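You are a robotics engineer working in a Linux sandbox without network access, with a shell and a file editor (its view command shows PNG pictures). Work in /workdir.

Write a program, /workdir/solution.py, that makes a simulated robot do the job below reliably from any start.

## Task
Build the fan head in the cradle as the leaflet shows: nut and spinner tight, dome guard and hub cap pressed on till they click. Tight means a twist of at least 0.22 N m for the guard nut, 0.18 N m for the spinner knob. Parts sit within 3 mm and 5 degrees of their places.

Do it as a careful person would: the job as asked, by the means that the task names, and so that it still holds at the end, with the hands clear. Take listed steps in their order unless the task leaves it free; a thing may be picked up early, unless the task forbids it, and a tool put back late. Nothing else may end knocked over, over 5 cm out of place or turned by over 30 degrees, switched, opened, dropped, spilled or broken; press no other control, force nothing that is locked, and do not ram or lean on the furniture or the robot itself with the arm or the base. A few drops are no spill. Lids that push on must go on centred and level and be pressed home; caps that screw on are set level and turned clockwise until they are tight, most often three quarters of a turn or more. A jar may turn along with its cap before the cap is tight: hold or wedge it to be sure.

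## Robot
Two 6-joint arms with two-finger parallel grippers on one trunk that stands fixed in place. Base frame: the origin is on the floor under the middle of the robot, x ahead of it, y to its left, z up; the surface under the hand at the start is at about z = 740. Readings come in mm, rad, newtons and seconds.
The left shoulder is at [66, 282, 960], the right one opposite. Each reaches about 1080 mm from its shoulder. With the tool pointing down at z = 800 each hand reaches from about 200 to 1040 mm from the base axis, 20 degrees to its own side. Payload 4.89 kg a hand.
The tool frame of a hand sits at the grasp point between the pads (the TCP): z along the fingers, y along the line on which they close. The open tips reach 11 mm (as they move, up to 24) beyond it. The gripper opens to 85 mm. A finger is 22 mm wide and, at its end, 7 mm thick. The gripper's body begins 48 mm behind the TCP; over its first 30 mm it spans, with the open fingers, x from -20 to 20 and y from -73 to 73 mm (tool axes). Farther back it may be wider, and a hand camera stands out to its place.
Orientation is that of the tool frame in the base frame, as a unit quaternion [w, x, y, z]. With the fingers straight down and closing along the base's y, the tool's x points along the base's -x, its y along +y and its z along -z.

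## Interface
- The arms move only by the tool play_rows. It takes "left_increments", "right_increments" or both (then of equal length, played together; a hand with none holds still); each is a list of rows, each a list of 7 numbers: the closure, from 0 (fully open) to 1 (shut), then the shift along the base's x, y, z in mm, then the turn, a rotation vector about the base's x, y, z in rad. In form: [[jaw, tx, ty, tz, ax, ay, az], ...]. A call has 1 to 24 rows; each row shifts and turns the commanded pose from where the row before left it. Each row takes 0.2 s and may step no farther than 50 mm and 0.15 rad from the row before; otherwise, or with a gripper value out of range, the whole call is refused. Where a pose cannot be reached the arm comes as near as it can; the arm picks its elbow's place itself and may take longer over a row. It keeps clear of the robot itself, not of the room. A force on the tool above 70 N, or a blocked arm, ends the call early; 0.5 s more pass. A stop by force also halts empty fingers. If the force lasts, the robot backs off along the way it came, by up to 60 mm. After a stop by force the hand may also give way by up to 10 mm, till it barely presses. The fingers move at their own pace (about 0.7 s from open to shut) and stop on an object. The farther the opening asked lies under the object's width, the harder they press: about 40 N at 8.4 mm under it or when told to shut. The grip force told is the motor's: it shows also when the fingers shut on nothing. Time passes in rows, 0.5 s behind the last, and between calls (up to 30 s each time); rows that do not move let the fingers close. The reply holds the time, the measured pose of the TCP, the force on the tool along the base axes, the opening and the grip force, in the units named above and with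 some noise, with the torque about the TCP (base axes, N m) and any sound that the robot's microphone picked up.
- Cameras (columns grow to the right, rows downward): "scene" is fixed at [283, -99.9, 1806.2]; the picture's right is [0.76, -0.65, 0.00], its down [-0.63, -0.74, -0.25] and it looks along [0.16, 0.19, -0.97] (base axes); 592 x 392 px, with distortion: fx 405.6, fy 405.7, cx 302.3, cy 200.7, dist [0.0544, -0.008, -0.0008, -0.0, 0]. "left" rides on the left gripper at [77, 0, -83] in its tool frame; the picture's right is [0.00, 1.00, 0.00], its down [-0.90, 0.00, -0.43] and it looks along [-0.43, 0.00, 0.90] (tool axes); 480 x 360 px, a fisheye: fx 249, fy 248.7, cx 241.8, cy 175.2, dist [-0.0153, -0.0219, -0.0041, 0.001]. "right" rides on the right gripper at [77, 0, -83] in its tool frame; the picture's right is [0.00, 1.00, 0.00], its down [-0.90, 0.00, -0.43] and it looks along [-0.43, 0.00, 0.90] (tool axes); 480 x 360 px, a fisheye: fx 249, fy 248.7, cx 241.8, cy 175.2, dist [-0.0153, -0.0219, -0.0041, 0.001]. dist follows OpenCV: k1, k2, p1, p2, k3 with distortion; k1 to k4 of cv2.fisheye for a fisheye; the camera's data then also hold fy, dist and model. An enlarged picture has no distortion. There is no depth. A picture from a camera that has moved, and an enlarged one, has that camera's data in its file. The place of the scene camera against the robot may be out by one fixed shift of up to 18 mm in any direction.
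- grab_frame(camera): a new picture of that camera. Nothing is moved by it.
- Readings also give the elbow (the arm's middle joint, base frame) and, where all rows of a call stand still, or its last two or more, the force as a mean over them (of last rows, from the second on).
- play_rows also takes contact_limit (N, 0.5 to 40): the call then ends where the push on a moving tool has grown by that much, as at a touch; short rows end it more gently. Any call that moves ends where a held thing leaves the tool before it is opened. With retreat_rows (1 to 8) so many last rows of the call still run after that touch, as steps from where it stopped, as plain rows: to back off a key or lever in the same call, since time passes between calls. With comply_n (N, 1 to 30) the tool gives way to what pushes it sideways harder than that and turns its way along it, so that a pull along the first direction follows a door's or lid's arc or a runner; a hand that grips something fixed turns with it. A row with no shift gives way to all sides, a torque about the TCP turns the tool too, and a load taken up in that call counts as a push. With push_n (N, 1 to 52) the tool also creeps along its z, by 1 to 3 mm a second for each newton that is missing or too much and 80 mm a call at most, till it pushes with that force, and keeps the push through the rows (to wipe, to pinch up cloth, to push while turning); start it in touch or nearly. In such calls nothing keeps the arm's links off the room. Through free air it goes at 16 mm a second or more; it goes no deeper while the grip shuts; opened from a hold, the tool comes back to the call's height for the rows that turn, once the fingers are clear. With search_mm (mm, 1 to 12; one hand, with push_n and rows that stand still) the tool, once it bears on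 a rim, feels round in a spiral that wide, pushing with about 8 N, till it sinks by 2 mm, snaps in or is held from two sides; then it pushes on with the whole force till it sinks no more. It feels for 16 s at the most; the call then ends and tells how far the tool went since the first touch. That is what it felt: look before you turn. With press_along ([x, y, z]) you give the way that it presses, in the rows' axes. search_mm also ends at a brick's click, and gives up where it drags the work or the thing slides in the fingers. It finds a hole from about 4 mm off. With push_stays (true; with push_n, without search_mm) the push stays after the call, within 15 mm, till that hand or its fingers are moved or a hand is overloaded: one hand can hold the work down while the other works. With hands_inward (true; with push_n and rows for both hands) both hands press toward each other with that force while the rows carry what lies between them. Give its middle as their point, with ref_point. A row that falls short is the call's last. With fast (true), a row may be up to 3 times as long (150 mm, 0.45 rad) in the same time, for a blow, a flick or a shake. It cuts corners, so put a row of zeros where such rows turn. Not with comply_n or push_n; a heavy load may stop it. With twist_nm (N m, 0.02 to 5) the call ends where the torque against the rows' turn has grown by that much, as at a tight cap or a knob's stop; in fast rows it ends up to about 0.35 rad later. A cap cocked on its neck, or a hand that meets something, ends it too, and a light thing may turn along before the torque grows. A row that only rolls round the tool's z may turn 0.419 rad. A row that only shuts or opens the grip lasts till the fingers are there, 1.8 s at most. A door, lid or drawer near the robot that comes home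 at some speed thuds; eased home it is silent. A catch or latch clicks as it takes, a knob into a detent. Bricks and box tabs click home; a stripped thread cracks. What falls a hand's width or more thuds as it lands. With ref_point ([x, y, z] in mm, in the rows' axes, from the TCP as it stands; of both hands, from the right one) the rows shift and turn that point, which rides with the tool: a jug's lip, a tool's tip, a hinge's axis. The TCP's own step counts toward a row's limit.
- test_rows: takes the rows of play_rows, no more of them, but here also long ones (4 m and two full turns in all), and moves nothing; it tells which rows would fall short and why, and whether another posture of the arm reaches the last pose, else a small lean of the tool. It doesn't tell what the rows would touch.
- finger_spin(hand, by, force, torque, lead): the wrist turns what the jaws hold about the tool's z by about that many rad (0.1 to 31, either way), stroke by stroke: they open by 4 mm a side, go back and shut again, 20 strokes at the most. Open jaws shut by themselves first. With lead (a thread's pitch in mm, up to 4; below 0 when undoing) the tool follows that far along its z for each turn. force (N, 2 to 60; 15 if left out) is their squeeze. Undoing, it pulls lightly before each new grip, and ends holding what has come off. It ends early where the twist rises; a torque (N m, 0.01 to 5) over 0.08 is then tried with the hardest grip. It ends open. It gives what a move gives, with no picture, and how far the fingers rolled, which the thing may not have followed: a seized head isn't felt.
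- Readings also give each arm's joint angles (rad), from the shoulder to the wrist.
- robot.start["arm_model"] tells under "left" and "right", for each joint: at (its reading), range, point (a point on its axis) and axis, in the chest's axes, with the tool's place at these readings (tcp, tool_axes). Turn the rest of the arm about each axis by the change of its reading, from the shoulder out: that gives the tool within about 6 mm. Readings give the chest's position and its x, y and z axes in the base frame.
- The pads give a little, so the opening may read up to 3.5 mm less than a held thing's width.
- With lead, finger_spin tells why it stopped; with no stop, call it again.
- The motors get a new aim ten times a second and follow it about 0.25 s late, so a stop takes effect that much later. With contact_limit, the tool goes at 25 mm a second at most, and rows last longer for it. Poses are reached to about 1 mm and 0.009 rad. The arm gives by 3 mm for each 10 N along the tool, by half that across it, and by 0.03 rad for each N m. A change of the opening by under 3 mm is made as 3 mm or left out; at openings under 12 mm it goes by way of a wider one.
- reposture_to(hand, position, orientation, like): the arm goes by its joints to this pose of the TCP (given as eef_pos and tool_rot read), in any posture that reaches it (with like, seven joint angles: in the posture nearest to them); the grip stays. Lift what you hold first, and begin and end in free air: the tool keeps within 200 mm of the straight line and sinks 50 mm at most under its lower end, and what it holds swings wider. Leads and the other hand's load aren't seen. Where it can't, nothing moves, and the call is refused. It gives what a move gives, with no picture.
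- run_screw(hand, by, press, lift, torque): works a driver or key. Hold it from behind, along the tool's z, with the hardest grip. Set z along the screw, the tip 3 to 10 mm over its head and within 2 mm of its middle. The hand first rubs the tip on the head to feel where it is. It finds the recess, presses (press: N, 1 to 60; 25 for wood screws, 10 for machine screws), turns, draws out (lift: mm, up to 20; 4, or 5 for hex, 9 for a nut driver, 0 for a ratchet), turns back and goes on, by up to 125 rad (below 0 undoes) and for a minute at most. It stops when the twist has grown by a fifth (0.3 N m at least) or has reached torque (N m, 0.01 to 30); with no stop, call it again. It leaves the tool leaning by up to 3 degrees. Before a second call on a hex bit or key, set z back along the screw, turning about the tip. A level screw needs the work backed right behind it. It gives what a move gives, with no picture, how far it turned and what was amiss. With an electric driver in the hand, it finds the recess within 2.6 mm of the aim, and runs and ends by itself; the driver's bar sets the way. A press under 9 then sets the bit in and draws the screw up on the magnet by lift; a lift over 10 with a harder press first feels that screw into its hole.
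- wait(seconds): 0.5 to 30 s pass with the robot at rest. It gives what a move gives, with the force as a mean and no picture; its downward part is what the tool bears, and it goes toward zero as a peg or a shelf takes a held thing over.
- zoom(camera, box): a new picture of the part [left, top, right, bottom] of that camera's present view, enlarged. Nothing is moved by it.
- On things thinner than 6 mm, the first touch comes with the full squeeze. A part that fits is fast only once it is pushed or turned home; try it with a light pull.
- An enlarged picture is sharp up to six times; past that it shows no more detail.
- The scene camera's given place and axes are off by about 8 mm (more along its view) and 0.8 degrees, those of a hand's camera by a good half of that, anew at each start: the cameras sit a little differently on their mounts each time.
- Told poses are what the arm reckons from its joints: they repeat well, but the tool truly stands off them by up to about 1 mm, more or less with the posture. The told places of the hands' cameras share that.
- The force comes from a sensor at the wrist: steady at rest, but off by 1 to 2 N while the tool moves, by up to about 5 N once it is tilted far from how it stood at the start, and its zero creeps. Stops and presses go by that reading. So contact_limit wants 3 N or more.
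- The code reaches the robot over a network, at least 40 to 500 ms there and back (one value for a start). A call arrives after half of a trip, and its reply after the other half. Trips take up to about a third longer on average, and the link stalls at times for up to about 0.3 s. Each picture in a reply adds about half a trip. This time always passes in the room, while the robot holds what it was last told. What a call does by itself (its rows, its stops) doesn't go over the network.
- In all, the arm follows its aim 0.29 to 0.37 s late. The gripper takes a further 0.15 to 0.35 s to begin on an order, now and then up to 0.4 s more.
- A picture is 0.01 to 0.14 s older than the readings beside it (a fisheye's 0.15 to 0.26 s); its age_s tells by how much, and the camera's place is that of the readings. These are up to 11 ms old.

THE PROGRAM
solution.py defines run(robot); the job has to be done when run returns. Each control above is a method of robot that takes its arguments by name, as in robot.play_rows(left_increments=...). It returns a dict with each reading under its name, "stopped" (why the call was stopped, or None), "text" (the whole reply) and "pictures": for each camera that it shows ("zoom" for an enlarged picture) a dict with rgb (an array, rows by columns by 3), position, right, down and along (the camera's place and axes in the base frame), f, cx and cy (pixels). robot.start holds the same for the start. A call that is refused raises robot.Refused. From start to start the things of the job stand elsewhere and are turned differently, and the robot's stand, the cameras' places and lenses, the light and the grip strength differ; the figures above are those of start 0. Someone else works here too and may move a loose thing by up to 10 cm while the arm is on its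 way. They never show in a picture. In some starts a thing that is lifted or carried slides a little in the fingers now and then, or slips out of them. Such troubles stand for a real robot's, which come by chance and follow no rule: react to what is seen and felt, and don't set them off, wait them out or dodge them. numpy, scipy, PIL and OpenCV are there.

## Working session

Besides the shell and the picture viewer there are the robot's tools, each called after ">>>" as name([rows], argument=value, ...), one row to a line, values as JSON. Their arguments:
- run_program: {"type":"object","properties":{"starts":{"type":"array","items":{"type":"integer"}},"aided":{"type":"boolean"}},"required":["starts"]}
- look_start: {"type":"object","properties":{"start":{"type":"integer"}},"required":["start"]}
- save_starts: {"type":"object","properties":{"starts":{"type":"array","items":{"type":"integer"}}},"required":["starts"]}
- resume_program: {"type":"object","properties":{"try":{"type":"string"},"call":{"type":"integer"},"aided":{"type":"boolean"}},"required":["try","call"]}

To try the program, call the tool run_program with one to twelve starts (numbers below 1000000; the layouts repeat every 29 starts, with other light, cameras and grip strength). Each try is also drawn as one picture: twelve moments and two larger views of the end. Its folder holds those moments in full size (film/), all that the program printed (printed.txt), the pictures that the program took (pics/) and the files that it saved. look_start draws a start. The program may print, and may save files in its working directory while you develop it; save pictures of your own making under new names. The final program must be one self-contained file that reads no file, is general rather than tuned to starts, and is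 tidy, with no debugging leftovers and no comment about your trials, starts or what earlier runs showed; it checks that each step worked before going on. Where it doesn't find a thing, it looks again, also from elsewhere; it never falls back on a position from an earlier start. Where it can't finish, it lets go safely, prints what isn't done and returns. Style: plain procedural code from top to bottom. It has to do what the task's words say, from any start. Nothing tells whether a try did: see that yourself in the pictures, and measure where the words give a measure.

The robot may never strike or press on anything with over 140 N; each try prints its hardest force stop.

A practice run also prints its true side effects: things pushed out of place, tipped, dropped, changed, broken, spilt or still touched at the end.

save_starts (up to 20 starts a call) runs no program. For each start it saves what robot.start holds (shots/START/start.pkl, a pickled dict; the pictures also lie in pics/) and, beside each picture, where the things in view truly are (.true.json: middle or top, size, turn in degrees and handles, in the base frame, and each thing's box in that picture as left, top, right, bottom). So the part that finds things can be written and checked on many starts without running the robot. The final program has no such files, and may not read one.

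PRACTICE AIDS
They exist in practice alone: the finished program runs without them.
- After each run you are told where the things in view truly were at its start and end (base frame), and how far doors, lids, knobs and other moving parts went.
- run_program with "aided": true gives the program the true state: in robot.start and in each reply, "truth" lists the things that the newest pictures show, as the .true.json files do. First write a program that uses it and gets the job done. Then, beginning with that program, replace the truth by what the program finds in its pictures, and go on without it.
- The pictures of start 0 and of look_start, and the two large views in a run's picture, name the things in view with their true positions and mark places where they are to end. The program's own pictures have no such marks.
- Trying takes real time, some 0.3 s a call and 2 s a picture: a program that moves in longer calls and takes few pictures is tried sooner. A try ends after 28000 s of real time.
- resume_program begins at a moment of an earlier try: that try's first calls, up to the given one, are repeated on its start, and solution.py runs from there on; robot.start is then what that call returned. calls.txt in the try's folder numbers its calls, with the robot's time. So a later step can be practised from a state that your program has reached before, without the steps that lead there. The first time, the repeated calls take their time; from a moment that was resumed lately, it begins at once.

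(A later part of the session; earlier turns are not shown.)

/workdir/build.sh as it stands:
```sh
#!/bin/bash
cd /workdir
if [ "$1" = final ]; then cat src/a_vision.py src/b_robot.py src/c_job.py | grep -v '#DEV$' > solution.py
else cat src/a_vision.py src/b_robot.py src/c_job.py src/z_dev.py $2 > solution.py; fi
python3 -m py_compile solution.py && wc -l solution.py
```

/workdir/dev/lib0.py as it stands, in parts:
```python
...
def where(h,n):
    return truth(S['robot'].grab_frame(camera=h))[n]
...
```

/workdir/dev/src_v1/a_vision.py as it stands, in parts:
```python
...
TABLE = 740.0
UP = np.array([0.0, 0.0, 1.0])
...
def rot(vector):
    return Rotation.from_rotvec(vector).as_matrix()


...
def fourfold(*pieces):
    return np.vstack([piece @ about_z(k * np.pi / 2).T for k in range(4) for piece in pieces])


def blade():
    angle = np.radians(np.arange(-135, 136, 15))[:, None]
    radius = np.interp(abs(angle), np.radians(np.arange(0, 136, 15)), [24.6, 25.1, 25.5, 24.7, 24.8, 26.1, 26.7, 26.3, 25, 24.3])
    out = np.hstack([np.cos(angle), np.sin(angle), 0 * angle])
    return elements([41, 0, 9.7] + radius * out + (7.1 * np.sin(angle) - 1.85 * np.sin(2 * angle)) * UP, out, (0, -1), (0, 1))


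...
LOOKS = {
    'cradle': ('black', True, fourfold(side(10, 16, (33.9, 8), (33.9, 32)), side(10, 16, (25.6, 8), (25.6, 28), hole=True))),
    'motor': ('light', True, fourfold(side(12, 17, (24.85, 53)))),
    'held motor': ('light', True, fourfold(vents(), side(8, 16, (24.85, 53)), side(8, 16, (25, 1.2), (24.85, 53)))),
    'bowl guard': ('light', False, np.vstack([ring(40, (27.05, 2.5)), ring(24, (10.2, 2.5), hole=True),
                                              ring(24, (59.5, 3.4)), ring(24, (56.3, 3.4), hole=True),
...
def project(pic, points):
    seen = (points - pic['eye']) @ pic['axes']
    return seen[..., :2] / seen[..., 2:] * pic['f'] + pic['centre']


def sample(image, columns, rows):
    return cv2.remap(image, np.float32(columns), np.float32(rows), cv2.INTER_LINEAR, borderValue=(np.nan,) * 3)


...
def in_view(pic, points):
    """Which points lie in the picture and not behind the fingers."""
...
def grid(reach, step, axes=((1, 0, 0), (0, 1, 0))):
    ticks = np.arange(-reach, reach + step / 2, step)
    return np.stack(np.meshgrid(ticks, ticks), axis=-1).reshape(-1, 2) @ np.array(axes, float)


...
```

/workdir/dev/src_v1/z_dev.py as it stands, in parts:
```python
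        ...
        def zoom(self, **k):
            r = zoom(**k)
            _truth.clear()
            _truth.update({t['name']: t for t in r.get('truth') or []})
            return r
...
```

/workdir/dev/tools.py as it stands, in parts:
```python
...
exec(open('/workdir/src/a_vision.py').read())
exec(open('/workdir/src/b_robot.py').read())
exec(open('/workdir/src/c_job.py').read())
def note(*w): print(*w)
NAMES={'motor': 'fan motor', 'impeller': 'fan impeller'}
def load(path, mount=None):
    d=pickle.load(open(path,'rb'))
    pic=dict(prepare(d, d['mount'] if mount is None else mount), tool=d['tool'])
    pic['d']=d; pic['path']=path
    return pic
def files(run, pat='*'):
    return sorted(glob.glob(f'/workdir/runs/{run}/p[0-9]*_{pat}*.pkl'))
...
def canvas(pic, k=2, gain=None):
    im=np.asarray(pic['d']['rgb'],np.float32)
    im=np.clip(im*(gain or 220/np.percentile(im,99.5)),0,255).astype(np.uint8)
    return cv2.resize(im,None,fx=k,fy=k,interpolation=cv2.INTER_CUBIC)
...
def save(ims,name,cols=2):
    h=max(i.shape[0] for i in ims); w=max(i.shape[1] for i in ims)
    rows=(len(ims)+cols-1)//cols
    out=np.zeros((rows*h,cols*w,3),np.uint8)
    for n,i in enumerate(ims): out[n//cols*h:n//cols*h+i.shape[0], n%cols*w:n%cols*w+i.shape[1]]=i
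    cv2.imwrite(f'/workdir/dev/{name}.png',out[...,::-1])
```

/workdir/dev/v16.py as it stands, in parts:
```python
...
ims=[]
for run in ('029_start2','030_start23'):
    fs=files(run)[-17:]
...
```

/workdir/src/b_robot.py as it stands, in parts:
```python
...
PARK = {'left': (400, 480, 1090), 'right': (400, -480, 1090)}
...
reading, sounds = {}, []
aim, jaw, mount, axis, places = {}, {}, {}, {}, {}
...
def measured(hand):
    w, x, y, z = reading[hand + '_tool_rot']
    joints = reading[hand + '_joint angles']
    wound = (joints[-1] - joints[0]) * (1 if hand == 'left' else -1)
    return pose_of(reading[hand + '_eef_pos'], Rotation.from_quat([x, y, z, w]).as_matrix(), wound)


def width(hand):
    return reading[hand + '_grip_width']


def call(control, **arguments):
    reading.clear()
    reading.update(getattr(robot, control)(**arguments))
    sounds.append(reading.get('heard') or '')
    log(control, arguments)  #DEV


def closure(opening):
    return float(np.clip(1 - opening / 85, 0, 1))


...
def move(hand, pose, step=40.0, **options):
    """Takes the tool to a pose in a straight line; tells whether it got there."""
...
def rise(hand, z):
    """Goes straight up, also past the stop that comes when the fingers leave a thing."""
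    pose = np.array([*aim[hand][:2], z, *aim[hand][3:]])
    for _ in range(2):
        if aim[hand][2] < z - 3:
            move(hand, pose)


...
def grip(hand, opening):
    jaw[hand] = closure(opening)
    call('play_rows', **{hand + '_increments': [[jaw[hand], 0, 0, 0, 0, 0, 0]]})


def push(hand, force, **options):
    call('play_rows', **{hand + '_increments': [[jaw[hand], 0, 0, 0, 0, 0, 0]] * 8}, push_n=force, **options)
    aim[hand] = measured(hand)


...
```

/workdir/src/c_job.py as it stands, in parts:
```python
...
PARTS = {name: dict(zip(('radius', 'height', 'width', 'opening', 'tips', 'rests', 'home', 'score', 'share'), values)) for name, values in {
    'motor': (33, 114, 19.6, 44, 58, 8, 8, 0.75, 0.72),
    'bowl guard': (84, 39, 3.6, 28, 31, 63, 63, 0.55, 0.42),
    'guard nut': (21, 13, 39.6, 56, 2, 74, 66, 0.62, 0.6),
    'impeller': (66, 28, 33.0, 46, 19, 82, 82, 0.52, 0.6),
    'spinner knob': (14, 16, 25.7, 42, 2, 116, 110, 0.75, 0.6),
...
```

```bash
cd /workdir && cat > dev/x_cap.py <<'EOF'


def run(the_robot):
    global robot
    robot = the_robot
    reading.update(robot.start)
    for hand in PARK:
        aim[hand], jaw[hand], mount[hand] = measured(hand), closure(18), np.zeros(6)
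    hand = min(PARK, key=lambda h: aim[h][2])
    def show(what):
        r = robot.zoom(camera=hand, box=[120, 60, 360, 300])
        print(what, round(reading['t'], 1), measured(hand), reading[hand + '_ft_force'], width(hand), reading['stopped'], reading.get('heard'),
              [(t['name'][:3], t['centre'], t['tilt'], t['foot_top_z']) for t in r.get('truth') or [] if t['name'] in ('hub cap', 'dome guard')])
    call('play_rows', **{hand + '_increments': [[jaw[hand], 0, 0, 0, 0, 0, 0]] * 2}); show('start')
    for k in range(12):
        move(hand, aim[hand] - [0, 0, 1, 0, 0, 0]); show('down')
        if reading[hand + '_ft_force'][2] > 8: break
    for force in (12, 20, 32, 44):
        push(hand, force); show(force)
    rise(hand, aim[hand][2] + 20); show('up')
EOF
./build.sh dev dev/x_cap.py
```

```text
976 solution.py
```

>>> resume_program(try="031_start4", call=300, aided=true)

```text
start 4: the program ran to its end; ended at 856 s after 37 calls; force stops 0; side effects: none; picture: runs/032_start4/film.png
truly, at the start (base frame, mm): fan motor middle [269.0, 282.0, 797.0], turned -101.0 degrees; bowl guard middle [467.0, 223.0, 759.0], turned -17.0 degrees; fan impeller middle [287.0, 6.0, 754.0], turned -81.0 degrees; guard nut middle [356.0, 397.0, 746.0], turned 43.0 degrees; spinner knob middle [547.0, 76.0, 748.0], turned 139.0 degrees; dome guard middle [531.0, -133.0, 769.0], turned -90.0 degrees; hub cap middle [411.0, -3.0, 746.0], turned -18.0 degrees; leaflet middle [770.0, 77.0, 873.0], turned -91.0 degrees; blue plug middle [435.0, 571.0, 747.0], turned -90.0 degrees; green plug middle [380.0, 571.0, 747.0], turned -90.0 degrees; red plug middle [325.0, 559.0, 747.0], turned -90.0 degrees; yellow plug middle [270.0, 559.0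, 747.0], turned -90.0 degrees
truly, at the end (base frame, mm): fan motor middle [440.0, 70.0, 805.0], turned -88.0 degrees; bowl guard middle [440.0, 70.0, 822.0], turned -22.0 degrees; fan impeller middle [440.0, 70.0, 836.0], turned -77.0 degrees; guard nut middle [440.0, 70.0, 812.0], turned 27.0 degrees; spinner knob middle [440.0, 70.0, 858.0], turned 124.0 degrees; dome guard middle [440.0, 70.0, 862.0], turned -86.0 degrees; hub cap middle [440.0, 70.0, 890.0], turned -77.0 degrees; leaflet middle [770.0, 77.0, 873.0], turned -91.0 degrees
 -0.2] 18.5 None None [('dom', [440.0, 70.0, 862.0], 0, [833.0, 891.0]), ('hub', [440.0, 70.0, 892.0], 0, [885.0, 898.0])]
down 833.2 [439.   70.1 924.    0.   -0.    0. ] [-0.1, -0.6, -0.2] 18.5 None None [('dom', [440.0, 70.0, 862.0], 0, [833.0, 891.0]), ('hub', [440.0, 70.0, 892.0], 0, [885.0, 898.0])]
down 834.6 [439.   70.1 923.1   0.   -0.    0. ] [-0.1, -0.9, -0.2] 18.5 None None [('dom', [440.0, 70.0, 862.0], 0, [833.0, 891.0]), ('hub', [440.0, 70.0, 892.0], 0, [885.0, 898.0])]
down 836.1 [439.   70.  922.2   0.   -0.    0. ] [0.1, -0.9, -0.3] 18.5 None None [('dom', [440.0, 70.0, 862.0], 0, [833.0, 891.0]), ('hub', [440.0, 70.0, 892.0], 0, [885.0, 898.0])]
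down 837.5 [439.1  70.  921.8   0.   -0.    0. ] [0.1, -0.9, 2.0] 18.5 None None [('dom', [440.0, 70.0, 862.0], 0, [833.0, 891.0]), ('hub', [440.0, 70.0, 891.0], 0, [885.0, 898.0])]
down 839.0 [439.1  69.9 921.8   0.   -0.    0. ] [0.1, -0.7, 2.8] 18.5 None None [('dom', [440.0, 70.0, 862.0], 0, [833.0, 891.0]), ('hub', [440.0, 70.0, 891.0], 0, [885.0, 898.0])]
down 840.4 [439.2  70.2 921.5   0.   -0.    0. ] [-0.6, -0.6, 7.0] 18.5 None None [('dom', [440.0, 70.0, 862.0], 0, [833.0, 891.0]), ('hub', [440.0, 70.0, 891.0], 0, [885.0, 897.0])]
down 841.9 [439.4  70.1 921.5   0.   -0.    0. ] [-0.2, -0.9, 7.0] 18.5 None None [('dom', [440.0, 70.0, 862.0], 0, [833.0, 891.0]), ('hub', [440.0, 70.0, 891.0], 0, [885.0, 897.0])]
down 843.3 [439.6  70.1 921.4   0.   -0.    0. ] [-1.3, -0.3, 9.7] 18.5 None None [('dom', [440.0, 70.0, 862.0], 0, [833.0, 891.0]), ('hub', [440.0, 70.0, 891.0], 0, [885.0, 897.0])]
12 845.8 [439.5  70.2 920.3   0.   -0.    0. ] [-2.3, -0.2, 12.4] 18.5 None snap [('dom', [440.0, 70.0, 862.0], 0, [833.0, 891.0]), ('hub', [440.0, 70.0, 890.0], 0, [884.0, 896.0])]
20 848.2 [439.5  70.2 920.3  -0.   -0.   -0. ] [-2.7, -0.2, 19.5] 18.5 None None [('dom', [440.0, 70.0, 862.0], 0, [833.0, 891.0]), ('hub', [440.0, 70.0, 890.0], 0, [884.0, 896.0])]
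32 850.7 [439.6  69.9 920.2  -0.   -0.   -0. ] [-4.3, 0.6, 31.7] 18.9 None None [('dom', [440.0, 70.0, 862.0], 0, [833.0, 891.0]), ('hub', [440.0, 70.0, 890.0], 0, [884.0, 896.0])]
44 853.1 [439.7   69.6  920.1   -0.    -0.01  -0.  ] [-7.2, 1.5, 43.8] 19.6 None None [('dom', [440.0, 70.0, 862.0], 0, [833.0, 891.0]), ('hub', [440.0, 70.0, 890.0], 0, [884.0, 896.0])]
up 855.4 [439.4  69.6 940.2   0.   -0.   -0. ] [0.3, -0.5, -0.5] 18.5 None None [('dom', [440.0, 70.0, 862.0], 0, [833.0, 891.0]), ('hub', [440.0, 70.0, 890.0], 0, [884.0, 896.0])]
```

```bash
cd /workdir && cat > dev/x_cap.py <<'EOF'


def run(the_robot):
    global robot
    robot = the_robot
    reading.update(robot.start)
    for hand in PARK:
        aim[hand], jaw[hand], mount[hand] = measured(hand), closure(18), np.zeros(6)
    hand = min(PARK, key=lambda h: aim[h][2])
    def show(what):
        r = robot.zoom(camera=hand, box=[120, 60, 360, 300])
        print(what, round(reading['t'], 1), measured(hand), reading[hand + '_ft_force'], width(hand), reading['stopped'], reading.get('heard'),
              [(t['name'][:3], t['centre'], t['tilt'], t['foot_top_z']) for t in r.get('truth') or [] if t['name'] in ('hub cap',)])
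    print(reading['text'][-600:])
    show('start')
    for force in (20, 32, 44, 52):
        push(hand, force); show(force)
    rise(hand, aim[hand][2] + 20); show('up')
    grip(hand, 50)
    move(hand, aim[hand] - [0, 0, 28, 0, 0, 0], step=5)
    grip(hand, 30); show('grip')
    for k in range(3):
        move(hand, aim[hand] + [0, 0, 1, 0, 0, 0]); show('pull')
EOF
./build.sh dev dev/x_cap.py
```

```text
979 solution.py
```

>>> resume_program(try="031_start4", call=301, aided=true)

```text
start 4: the program ran to its end; ended at 851 s after 22 calls; force stops 0; side effects: fan cap is still touched; picture: runs/033_start4/film.png
truly, at the start (base frame, mm): fan motor middle [269.0, 282.0, 797.0], turned -101.0 degrees; bowl guard middle [467.0, 223.0, 759.0], turned -17.0 degrees; fan impeller middle [287.0, 6.0, 754.0], turned -81.0 degrees; guard nut middle [356.0, 397.0, 746.0], turned 43.0 degrees; spinner knob middle [547.0, 76.0, 748.0], turned 139.0 degrees; dome guard middle [531.0, -133.0, 769.0], turned -90.0 degrees; hub cap middle [411.0, -3.0, 746.0], turned -18.0 degrees; leaflet middle [770.0, 77.0, 873.0], turned -91.0 degrees; blue plug middle [435.0, 571.0, 747.0], turned -90.0 degrees; green plug middle [380.0, 571.0, 747.0], turned -90.0 degrees; red plug middle [325.0, 559.0, 747.0], turned -90.0 degrees; yellow plug middle [270.0, 559.0, 747.0], turned -90.0 degrees
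truly, at the end (base frame, mm): fan motor middle [440.0, 70.0, 807.0], turned -88.0 degrees; bowl guard middle [440.0, 70.0, 825.0], turned -22.0 degrees; fan impeller middle [440.0, 70.0, 838.0], turned -77.0 degrees; guard nut middle [440.0, 70.0, 815.0], turned 27.0 degrees; spinner knob middle [440.0, 70.0, 861.0], turned 124.0 degrees; dome guard middle [440.0, 70.0, 864.0], turned -86.0 degrees; hub cap middle [440.0, 70.0, 894.0], turned -77.0 degrees; leaflet middle [770.0, 77.0, 873.0], turned -91.0 degrees
tool_rot: [0.002, -0.001, 1.0, 0.003]
right_ft_force: [-1.3, 0.0, -0.1]
right_ft_torque: [-0.03, -0.19, 0.0]
right_grip_width: 85.2
right_grasp_force: 0.1
right_joint angles: [-0.576, -0.424, 0.0, 2.033, 1.611, 1.566, -0.579]
right_elbow: [-83.0, -319.0, 1347.0]
left joints allow a turn about the tool's z of: [3.491, -2.443]
chest position: [-0.1, -0.1, 959.9]
chest axes: [[1.0, 0.0, 0.0], [0.0, 1.0, 0.0], [0.0, 0.0, 1.0]]
heard: snap
stopped in row 10 (left hand): the force on the tool changed by as much as was asked; the commanded pose now lies on the row's line, as far along as the tool got
start 827.6 [439.3  70.6 921.8   0.   -0.    0. ] [0.4, -0.6, 0.2] 18.5 stopped in row 10 (left hand): the force on the tool changed by as much as was asked; the commanded pose now lies on the row's line, as far along as the tool got snap [('hub', [440.0, 70.0, 892.0], 0, [885.0, 898.0])]
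20 830.0 [439.4  70.4 921.6  -0.   -0.    0. ] [-3.0, 0.6, 19.4] 18.5 None None [('hub', [440.0, 70.0, 891.0], 0, [885.0, 898.0])]
32 832.5 [439.5  70.2 921.4  -0.   -0.   -0. ] [-5.5, 1.1, 33.4] 18.9 None None [('hub', [440.0, 70.0, 891.0], 0, [885.0, 898.0])]
44 834.9 [439.4   69.8  921.3   -0.    -0.01  -0.  ] [-7.1, 2.2, 43.1] 19.6 None None [('hub', [440.0, 69.0, 891.0], 0, [885.0, 898.0])]
52 837.4 [439.4   69.5  921.2    0.    -0.01  -0.  ] [-8.8, 3.2, 52.6] 20.0 None None [('hub', [440.0, 69.0, 891.0], 0, [885.0, 898.0])]
up 840.2 [439.2   69.6  941.4    0.    -0.01   0.  ] [0.1, -0.2, -0.6] 18.9 None None [('hub', [440.0, 70.0, 892.0], 0, [885.0, 898.0])]
grip 846.0 [439.5   69.6  913.2    0.    -0.01   0.  ] [0.1, 0.0, -0.2] 35.2 None None [('hub', [440.0, 70.0, 892.0], 0, [885.0, 898.0])]
pull 848.3 [439.4   69.7  913.6    0.    -0.01   0.  ] [0.1, -0.9, -2.1] 35.2 None None [('hub', [440.0, 70.0, 892.0], 0, [886.0, 898.0])]
pull 849.7 [439.4   69.8  914.7    0.    -0.01   0.  ] [0.1, -0.5, -2.2] 35.2 None None [('hub', [440.0, 70.0, 893.0], 0, [887.0, 899.0])]
pull 851.2 [439.6   69.7  915.6    0.    -0.01   0.  ] [0.0, -0.8, -5.2] 35.2 None None [('hub', [440.0, 70.0, 894.0], 0, [888.0, 900.0])]
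```

```bash
cd /workdir && ls runs/031_start21/*.pkl | sed -n '20,50p' | xargs -n1 basename | tr '\n' ' '; ls runs/031_start22/*.pkl | sed -n '20,30p' | xargs -n1 basename | tr '\n' ' '; cat > dev/v20.py <<'EOF'
exec(open('/workdir/dev/tools.py').read())
f=files('031_start21','sight_spinner')
g=files('031_start22','sight_motor')
n=files('031_start21','sight_guard')
c=files('031_start20','sight_hub')
ps=[load(p) for p in (f[1],f[3],f[4],g[3],n[1],c[1])]
print(ps[2]['d']['truth']['spinner knob'], ps[3]['d']['truth']['fan motor'], [p['rgb'].shape for p in ps])
save([cv2.resize(canvas(p,1),(480,480)) for p in ps],'m1',3)
EOF
python3 dev/v20.py
```

```text
p020_sight_spinner.pkl p021_sight_spinner.pkl p022_sight_motor.pkl p023_sight_motor.pkl p024_in_hand_motor.pkl p025_inspect_motor.pkl p026_sight_bowl.pkl p027_sight_bowl.pkl p028_in_hand_bowl.pkl p029_inspect_bowl.pkl p030_sight_guard.pkl p031_sight_guard.pkl p032_in_hand_guard.pkl p033_inspect_guard.pkl p034_sight_impeller.pkl p035_sight_impeller.pkl p036_sight_impeller.pkl p037_survey_views_.pkl p038_survey_views_.pkl p039_sight_impeller.pkl p040_sight_impeller.pkl p041_in_hand_impeller.pkl p042_inspect_impeller.pkl p043_sight_spinner.pkl p044_survey_views_.pkl p045_survey_views_.pkl p046_sight_spinner.pkl p047_sight_spinner.pkl p048_sight_spinner.pkl p049_sight_spinner.pkl p050_in_hand_spinner.pkl p020_sight_motor.pkl p021_sight_motor.pkl p022_sight_motor.pkl p023_survey_views_.pkl p024_survey_views_.pkl p025_sight_motor.pkl p026_sight_motor.pkl p027_sight_motor.pkl p028_sight_motor.pkl p029_sight_motor.pkl p030_sight_motor.pkl {'name': 'spinner knob', 'centre': [540.0, 247.0, 748.0], 'size': [27.0, 25.0, 16.0], 'yaw': -147.0, 'tilt': 180, 'foot_top_z': [740.0, 756.0]} {'name': 'fan motor', 'centre': [554.0, 104.0, 801.0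], 'size': [50.0, 50.0, 114.0], 'yaw': -180.0, 'tilt': 10, 'foot_top_z': [740.0, 861.0]} [(480, 480, 3), (480, 480, 3), (480, 480, 3), (480, 480, 3), (480, 480, 3), (480, 480, 3)]
```

View /workdir/dev/m1.png

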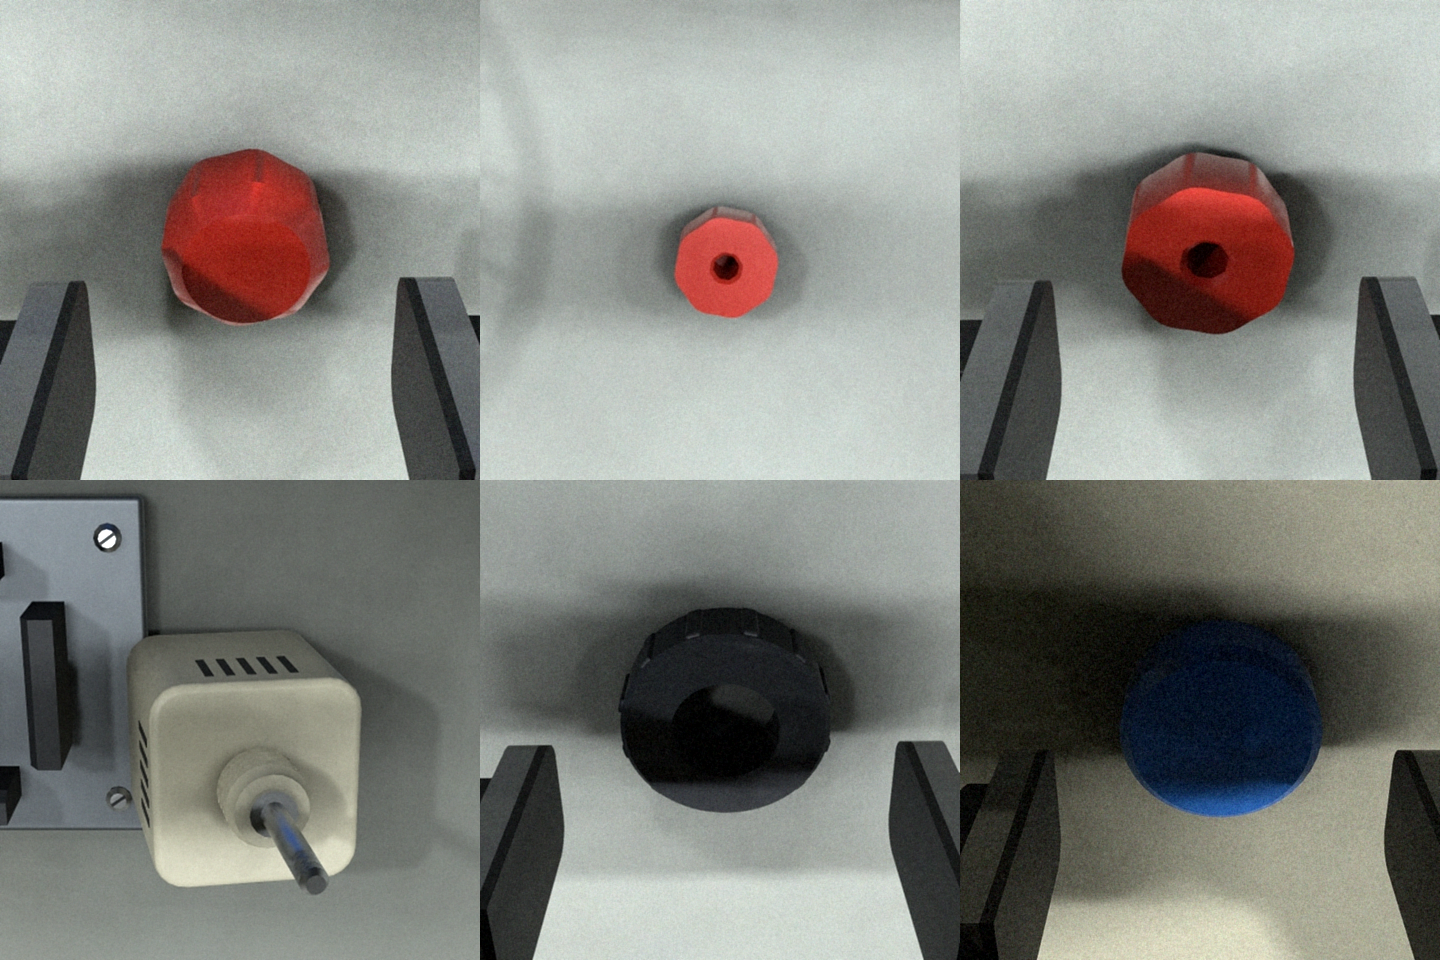

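```bash
cd /workdir && cp -r src dev/src_v2 && cat > src/a_tumble.py <<'EOF'


# ---------------------------------------------------------------- finding a part that lies anyhow

def circle(radius, count=24):
    angle = np.arange(count) * 2 * np.pi / count
    return radius * np.stack([np.cos(angle), np.sin(angle), 0 * angle], axis=1)


def creases(starts, ends, left, right):
    """Edges of a body, four vectors each: the middle, the way and the normals of the faces to the left and right."""
    return np.stack(np.broadcast_arrays((starts + ends) / 2, ends - starts, left, right), axis=1)


def prism(corners, low, high, posts=0):
    """The edges of a polygon's prism; corners that run clockwise make a hole. Each upright edge comes in so many posts."""
    ahead = np.roll(corners, -1, axis=0)
    walls = np.cross(ahead - corners, UP)
    walls /= np.linalg.norm(walls, axis=1, keepdims=True)
    before = np.roll(walls, 1, axis=0)
    bent, levels = (walls * before).sum(axis=1) < 0.999, np.linspace(low, high, posts + 1)
    return np.vstack([creases(corners + high * UP, ahead + high * UP, UP, walls), creases(corners + low * UP, ahead + low * UP, walls, -UP)]
                     + [creases(corners + a * UP, corners + b * UP, before, walls)[bent] for a, b in zip(levels, levels[1:])])


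def hoop(inner, outer, low, high):
    return np.vstack([prism(circle(outer), low, high), prism(circle(inner)[::-1], low, high)])


def patch(corners, face, back=(0, 0, 0)):
    """The outline of a spot on a face, which runs clockwise if it is dark; with a back, of a thin sheet."""
    return creases(corners, np.roll(corners, -1, axis=0), face, back)


def motor_body():
    corners = fourfold(np.array([[25.0, y, 0] for y in np.linspace(-21, 21, 5)]))
    slots = [patch(np.array([[25, y - 1, 31], [25, y - 1, 48], [25, y + 1, 48], [25, y + 1, 31]]), (1, 0, 0))[::2] for y in range(-10, 11, 5)]
    return np.vstack([prism(corners, 0, 54, 4), fourfold(*slots), prism(circle(9.9, 8), 55, 72, 1)])


# Per part: the height and radius of its core, which shows as a blob from every side, and its edges.
BODIES = {
    'motor': (28, 25, motor_body()),
    'bowl guard': (1.5, 22, np.vstack([hoop(10.2, 27, 0, 2.5), hoop(56.5, 59.3, 0.5, 3.2), hoop(76.7, 82, 28, 38.3)])),
    'guard nut': (6, 17, np.vstack([prism(circle(20.2), 0, 12.3, 2), prism(circle(10.3, 12)[::-1], 0, 12.3)])),
    'impeller': (12, 40, fourfold(patch(blade()[:, :2].mean(axis=1), (0, -0.27, 0.96), (0, 0.27, -0.96))[:-1])),
    'spinner knob': (7.5, 12, np.vstack([prism(circle(13), 0, 14, 2), patch(circle(3.1, 8), -UP)])),
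    'dome guard': (50, 18, np.vstack([prism(circle(21.8), 46, 51), hoop(48.3, 51.2, 36.3, 39.1), hoop(80.1, 83.8, 0, 11.1)])),
    'hub cap': (6, 15, np.vstack([prism(circle(18), 0, 11.3, 2), patch(circle(5, 8), -UP)])),
}


def unhidden(pic, channel):
    """A channel of a picture, with the fingers blanked."""
    rows, columns = np.mgrid[:pic['rgb'].shape[0], :pic['rgb'].shape[1]]
    rays = np.dstack([(np.dstack([columns, rows]) - pic['centre']) / pic['f'], np.ones(rows.shape)]).reshape(-1, 3)
    clear = in_view(pic, pic['eye'] + 400 * rays @ pic['axes'].T).reshape(rows.shape)
    return np.where(clear, pic[channel], np.float32('nan'))


def blobs(pics, name, points, count):
    """Those of the points in space at which the pictures best agree on a blob like the part's core."""
    radius, levels = BODIES[name][1], []
    for pic in pics:
        size = radius * pic['f'] / np.linalg.norm(points.mean(axis=0) - pic['eye'])
        level = np.tanh(np.nan_to_num(pic['seen']) / 4)
        level = cv2.GaussianBlur(level, (0, 0), size / 2) - cv2.GaussianBlur(level, (0, 0), size * 1.2) + 0 * pic['seen']
        levels.append(np.concatenate([sample(level, *project(pic, block).T[:, None])[0] for block in np.array_split(points, len(points) // 30000 + 1)]))
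    levels = np.sort(levels, axis=0)
    merit = np.nan_to_num(levels[0] + levels[1], nan=-9)
    found = []
    for _ in range(count):
        found.append(points[merit.argmax()])
        merit[np.linalg.norm((points - found[-1]) * [1, 1, 0.5], axis=1) < radius] = -9
    return found


def agreement(pics, name, cores, turns, gap):
    """For each pose of a part's core, how well the pictures show the edges that it would have there."""
    height, _, body = BODIES[name]
    middle, way, left, right = np.einsum('nij,mkj->kinm', np.float32(turns), np.float32(body - [height * UP, 0 * UP, 0 * UP, 0 * UP]), optimize=True)
    middle = middle + np.float32(cores.T[..., None])
    shown, expected = 0, 1e-6
    for pic in pics:
        ray = middle - np.float32(pic['eye'])[:, None, None]
        levels = [((face * ray).sum(axis=0) < 0) * (0.3 + np.maximum(face[2], 0) if name == 'motor' else np.float32(1)) for face in (left, right)]
        seen, step = (np.tensordot(np.float32(pic['axes'].T), v, 1) for v in (ray, way))
        pixels = seen[:2] / seen[2]
        along = step[:2] - pixels * step[2]
        length = np.hypot(*along) + 1e-6
        across = np.stack([along[1], -along[0]]) * (gap / seen[2] / length)
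        sides = [sample(pic['seen'], *((pixels + s * across) * pic['f'] + np.float32(pic['centre'])[:, None, None])) for s in (1, -1)]
        weights = (levels[0] - levels[1]) * np.sqrt(length)
        shown = shown + (weights * np.nan_to_num(np.tanh(sides[0] - sides[1]))).sum(axis=1)
        expected = expected + abs(weights).sum(axis=1)
    return shown / expected - 0.03 * np.maximum(TABLE - gap - middle[2].min(axis=1), 0)


def anneal(pics, name, cores, turns, spreads):
    """Improves guesses of a part's pose by ever smaller random changes; gives the best as (score, core, turn)."""
    chance, size = np.random.default_rng(0), np.linalg.norm(BODIES[name][2][:, 0] - BODIES[name][0] * UP, axis=1).mean()
    for spread in spreads:
        scores = agreement(pics, name, cores, turns, 0.7 + 0.4 * spread)
        order = np.argsort(-scores)
        best = scores[order[0]], cores[order[0]], turns[order[0]]
        parents = np.repeat(order[:12], 25)
        noise = chance.normal(size=(2, len(parents), 3)) * spread * chance.random((len(parents), 1))
        cores, turns = cores[parents] + noise[0], rot(noise[1] * 1.5 / size) @ turns[parents]
    return best


def locate(pics, name, around, reach):
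    """The likeliest pose of a part near a point, however it lies, as (score, place, turn)."""
    pics = [dict(pic, seen=unhidden(pic, LOOKS[name][0])) for pic in pics]
    points = np.vstack([around * [1, 1, 0] + grid(reach, 4) + z * UP for z in np.arange(TABLE + 2, TABLE + 165, 5) if abs(z - around[2]) < reach])
    turns = Rotation.random(1500, 0).as_matrix()
    if name not in ('motor', 'spinner knob', 'hub cap'):
        turns[turns[:, 2, 2] < 0, :, 1:] *= -1
    rough = [anneal(pics, name, core + 0 * turns[:, 0], turns, (7, 6, 5, 4, 3, 2)) for core in blobs(pics, name, points, 6 if reach > 50 else 1)]
    _, core, turn = max(rough, key=lambda found: found[0])
    note('   rough', [(round(float(r[0]), 2), r[1].round()) for r in rough])  #DEV
    score, core, turn = anneal(pics, name, core[None], turn[None], (4, 3, 2, 2, 1.5, 1, 1, 0.7, 0.7))
    return score, core - BODIES[name][0] * turn[:, 2], turn
EOF
sed -i "s#exec(open('/workdir/src/b_robot.py').read())#exec(open('/workdir/src/a_tumble.py').read())\nexec(open('/workdir/src/b_robot.py').read())#" dev/tools.py
sed -i 's#src/a_vision.py src/b_robot.py#src/a_vision.py src/a_tumble.py src/b_robot.py#g' build.sh
cat >> dev/tools.py <<'EOF'
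def draw_body(im,pic,name,place,turn,k=1):
    b=BODIES[name][2]@turn.T; p=b[:,0]+place; v=p-pic['eye']
    s=((b[:,2]*v).sum(1)<0).astype(int)-((b[:,3]*v).sum(1)<0)
    for a,e in zip(project(pic,(p-b[:,1]/2)[s!=0]),project(pic,(p+b[:,1]/2)[s!=0])):
        cv2.line(im,tuple(int(((x+.5)*k-.5)*16) for x in a),tuple(int(((x+.5)*k-.5)*16) for x in e),(0,255,0),1,cv2.LINE_AA,4)
    return im
def report(name,found,pics):
    s,place,turn=found
    t=next((p['d']['truth'][NAMES.get(name,name)] for p in pics if NAMES.get(name,name) in p['d']['truth']),None)
    mid=place+turn[:,2]*PARTS[name]['height']/2
    return f"{name} score {s:.2f} mid {mid.round(1)} tilt {np.degrees(np.arccos(turn[2,2])):.0f} | true {t and t['centre']} {t and t['tilt']}"
EOF
cat > dev/v21.py <<'EOF'
exec(open('/workdir/dev/tools.py').read())
import time
ims=[]
for run,nums,name,around in (('029_start2',(59,60),'dome guard',(549,24,740)),('030_start23',(29,30),'bowl guard',(440,119,740)),('031_start22',(23,24),'motor',(538,19,740)),('031_start21',(44,45),'spinner knob',(569,219,740)),('031_start21',(37,38),'impeller',(355,146,740))):
    pics=[load(glob.glob(f'/workdir/runs/{run}/p{n:03d}_*')[0]) for n in nums]
    t=time.time()
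    f=locate(pics,name,np.array(around,float),160)
    print(report(name,f,pics),round(time.time()-t,1))
    ims.append(draw_body(canvas(pics[0],1),pics[0],name,*f[1:]))
save(ims,'m1',3)
EOF
python3 dev/v21.py
```

```text
   rough [(0.53, array([546., -30., 835.])), (0.18, array([547., -32., 801.])), (0.29, array([527.,  53., 878.])), (0.23, array([503.,  43., 879.])), (0.24, array([532., -16., 865.])), (0.3, array([543.,  56., 869.]))]
dome guard score 0.66 mid [544.3 -13.9 826.3] tilt 54 | true [546.0, -12.0, 825.0] 55 0.9
   rough [(0.3, array([461., -38., 781.])), (0.21, array([458., -21., 818.])), (0.3, array([468., -41., 760.])), (0.18, array([449.,  -9., 852.])), (0.16, array([427., 108., 821.])), (0.12, array([600.,  65., 865.]))]
bowl guard score 0.28 mid [472.8 -41.9 778.5] tilt 15 | true [469.0, 184.0, 822.0] 15 1.0
   rough [(0.5, array([ 615., -143.,  821.])), (0.44, array([547.,  96., 782.])), (0.27, array([554., 105., 762.])), (0.36, array([ 592., -126.,  851.])), (0.31, array([541.,  85., 834.])), (0.15, array([696., -93., 891.]))]
motor score 0.57 mid [ 604.3 -139.7  843.6] tilt 27 | true [554.0, 104.0, 801.0] 10 0.6
   rough [(0.76, array([540., 246., 754.])), (0.73, array([540., 246., 760.])), (0.53, array([541., 246., 774.])), (0.59, array([517.,  80., 822.])), (0.52, array([516.,  86., 841.])), (0.51, array([516.,  75., 811.]))]
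spinner knob score 0.61 mid [539.3 246.1 754.2] tilt 49 | true [540.0, 247.0, 748.0] 180 0.4
   rough [(0.89, array([324.,  94., 756.])), (0.29, array([324., 101., 844.])), (0.56, array([322.,  91., 769.])), (0.3, array([327., 121., 801.])), (0.34, array([330.,  96., 758.])), (0.28, array([352., 100., 814.]))]
impeller score 0.80 mid [324.8  93.  755.3] tilt 2 | true [325.0, 94.0, 754.0] 0 0.4
```

```bash
cd /workdir && df -h . | tail -1; du -sh runs; du -sh runs/031_start4 runs/031_start4/pics runs/031_start4/film; python3 - <<'EOF'
import pickle
s=pickle.load(open('/workdir/shots/0/start.pkl','rb'))
m=s['arm_model']['left']
import numpy as np
np.set_printoptions(precision=2,suppress=True)
for k,v in m.items():
    if isinstance(v,list) and isinstance(v[0],dict):
        for j in v: print(j)
    else: print(k,v)
EOF
```

```text
/dev/vda        252G  3.9G   78G   5% /
2.4G	runs
56M	runs/031_start4
at [-0.04276, 0.15725, 0.0, 1.59436, 1.74969, 1.57115, -0.04049]
range [[-2.96706, 2.96706], [-1.65806, 1.95477], [0.0, 0.0], [0.03491, 2.86234], [-1.15192, 4.76475], [-2.96706, 2.96706], [-3.05433, 3.05433]]
point [[60.0, 420.0, 0.0], [65.9, 282.1, 0.0], [65.9, 282.1, 0.0], [126.8, 415.8, 419.8], [512.1, 432.3, 349.3], [517.5, 305.4, 349.3], [617.2, 309.7, 249.1]]
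axis [[0.0, 0.0, -1.0], [-0.0427, 0.9991, 0.0], [0.0, 0.0, 0.0], [-0.0427, 0.9991, 0.0], [0.0427, -0.9991, 0.0], [0.9991, 0.0427, -0.0018], [0.0018, -0.0002, 1.0]]
slides [False, False, False, False, False, False, False]
tcp [617.0, 309.7, 107.0]
tool_axes [[-1.0, -0.0022, 0.0018], [-0.0022, 1.0, 0.0002], [-0.0018, 0.0002, -1.0]]
```

View /workdir/runs/031_start21/film/08_287s.png

```text
The path /workdir/runs/031_start21/film/08_287s.png does not exist. Please provide a valid path.
```

```bash
cd /workdir && ls runs/031_start21/film runs/031_start4/pics | head -20; python3 - <<'EOF'
import cv2,glob
f=sorted(glob.glob('/workdir/runs/031_start4/film/*.png'))
ims=[cv2.imread(f[i]) for i in (7,9)]
print(ims[0].shape)
cv2.imwrite('/workdir/dev/m1.png',cv2.hconcat(ims))
EOF
```

```text
runs/031_start21/film:
00_0s.png
01_37s.png
02_65s.png
03_104s.png
04_136s.png
05_195s.png
06_244s.png
07_480s.png
08_594s.png
09_812s.png
10_950s.png
11_1105s.png

runs/031_start4/pics:
000_left.json
000_left.png
000_right.json
000_right.png
000_scene.json
(400, 640, 3)
```

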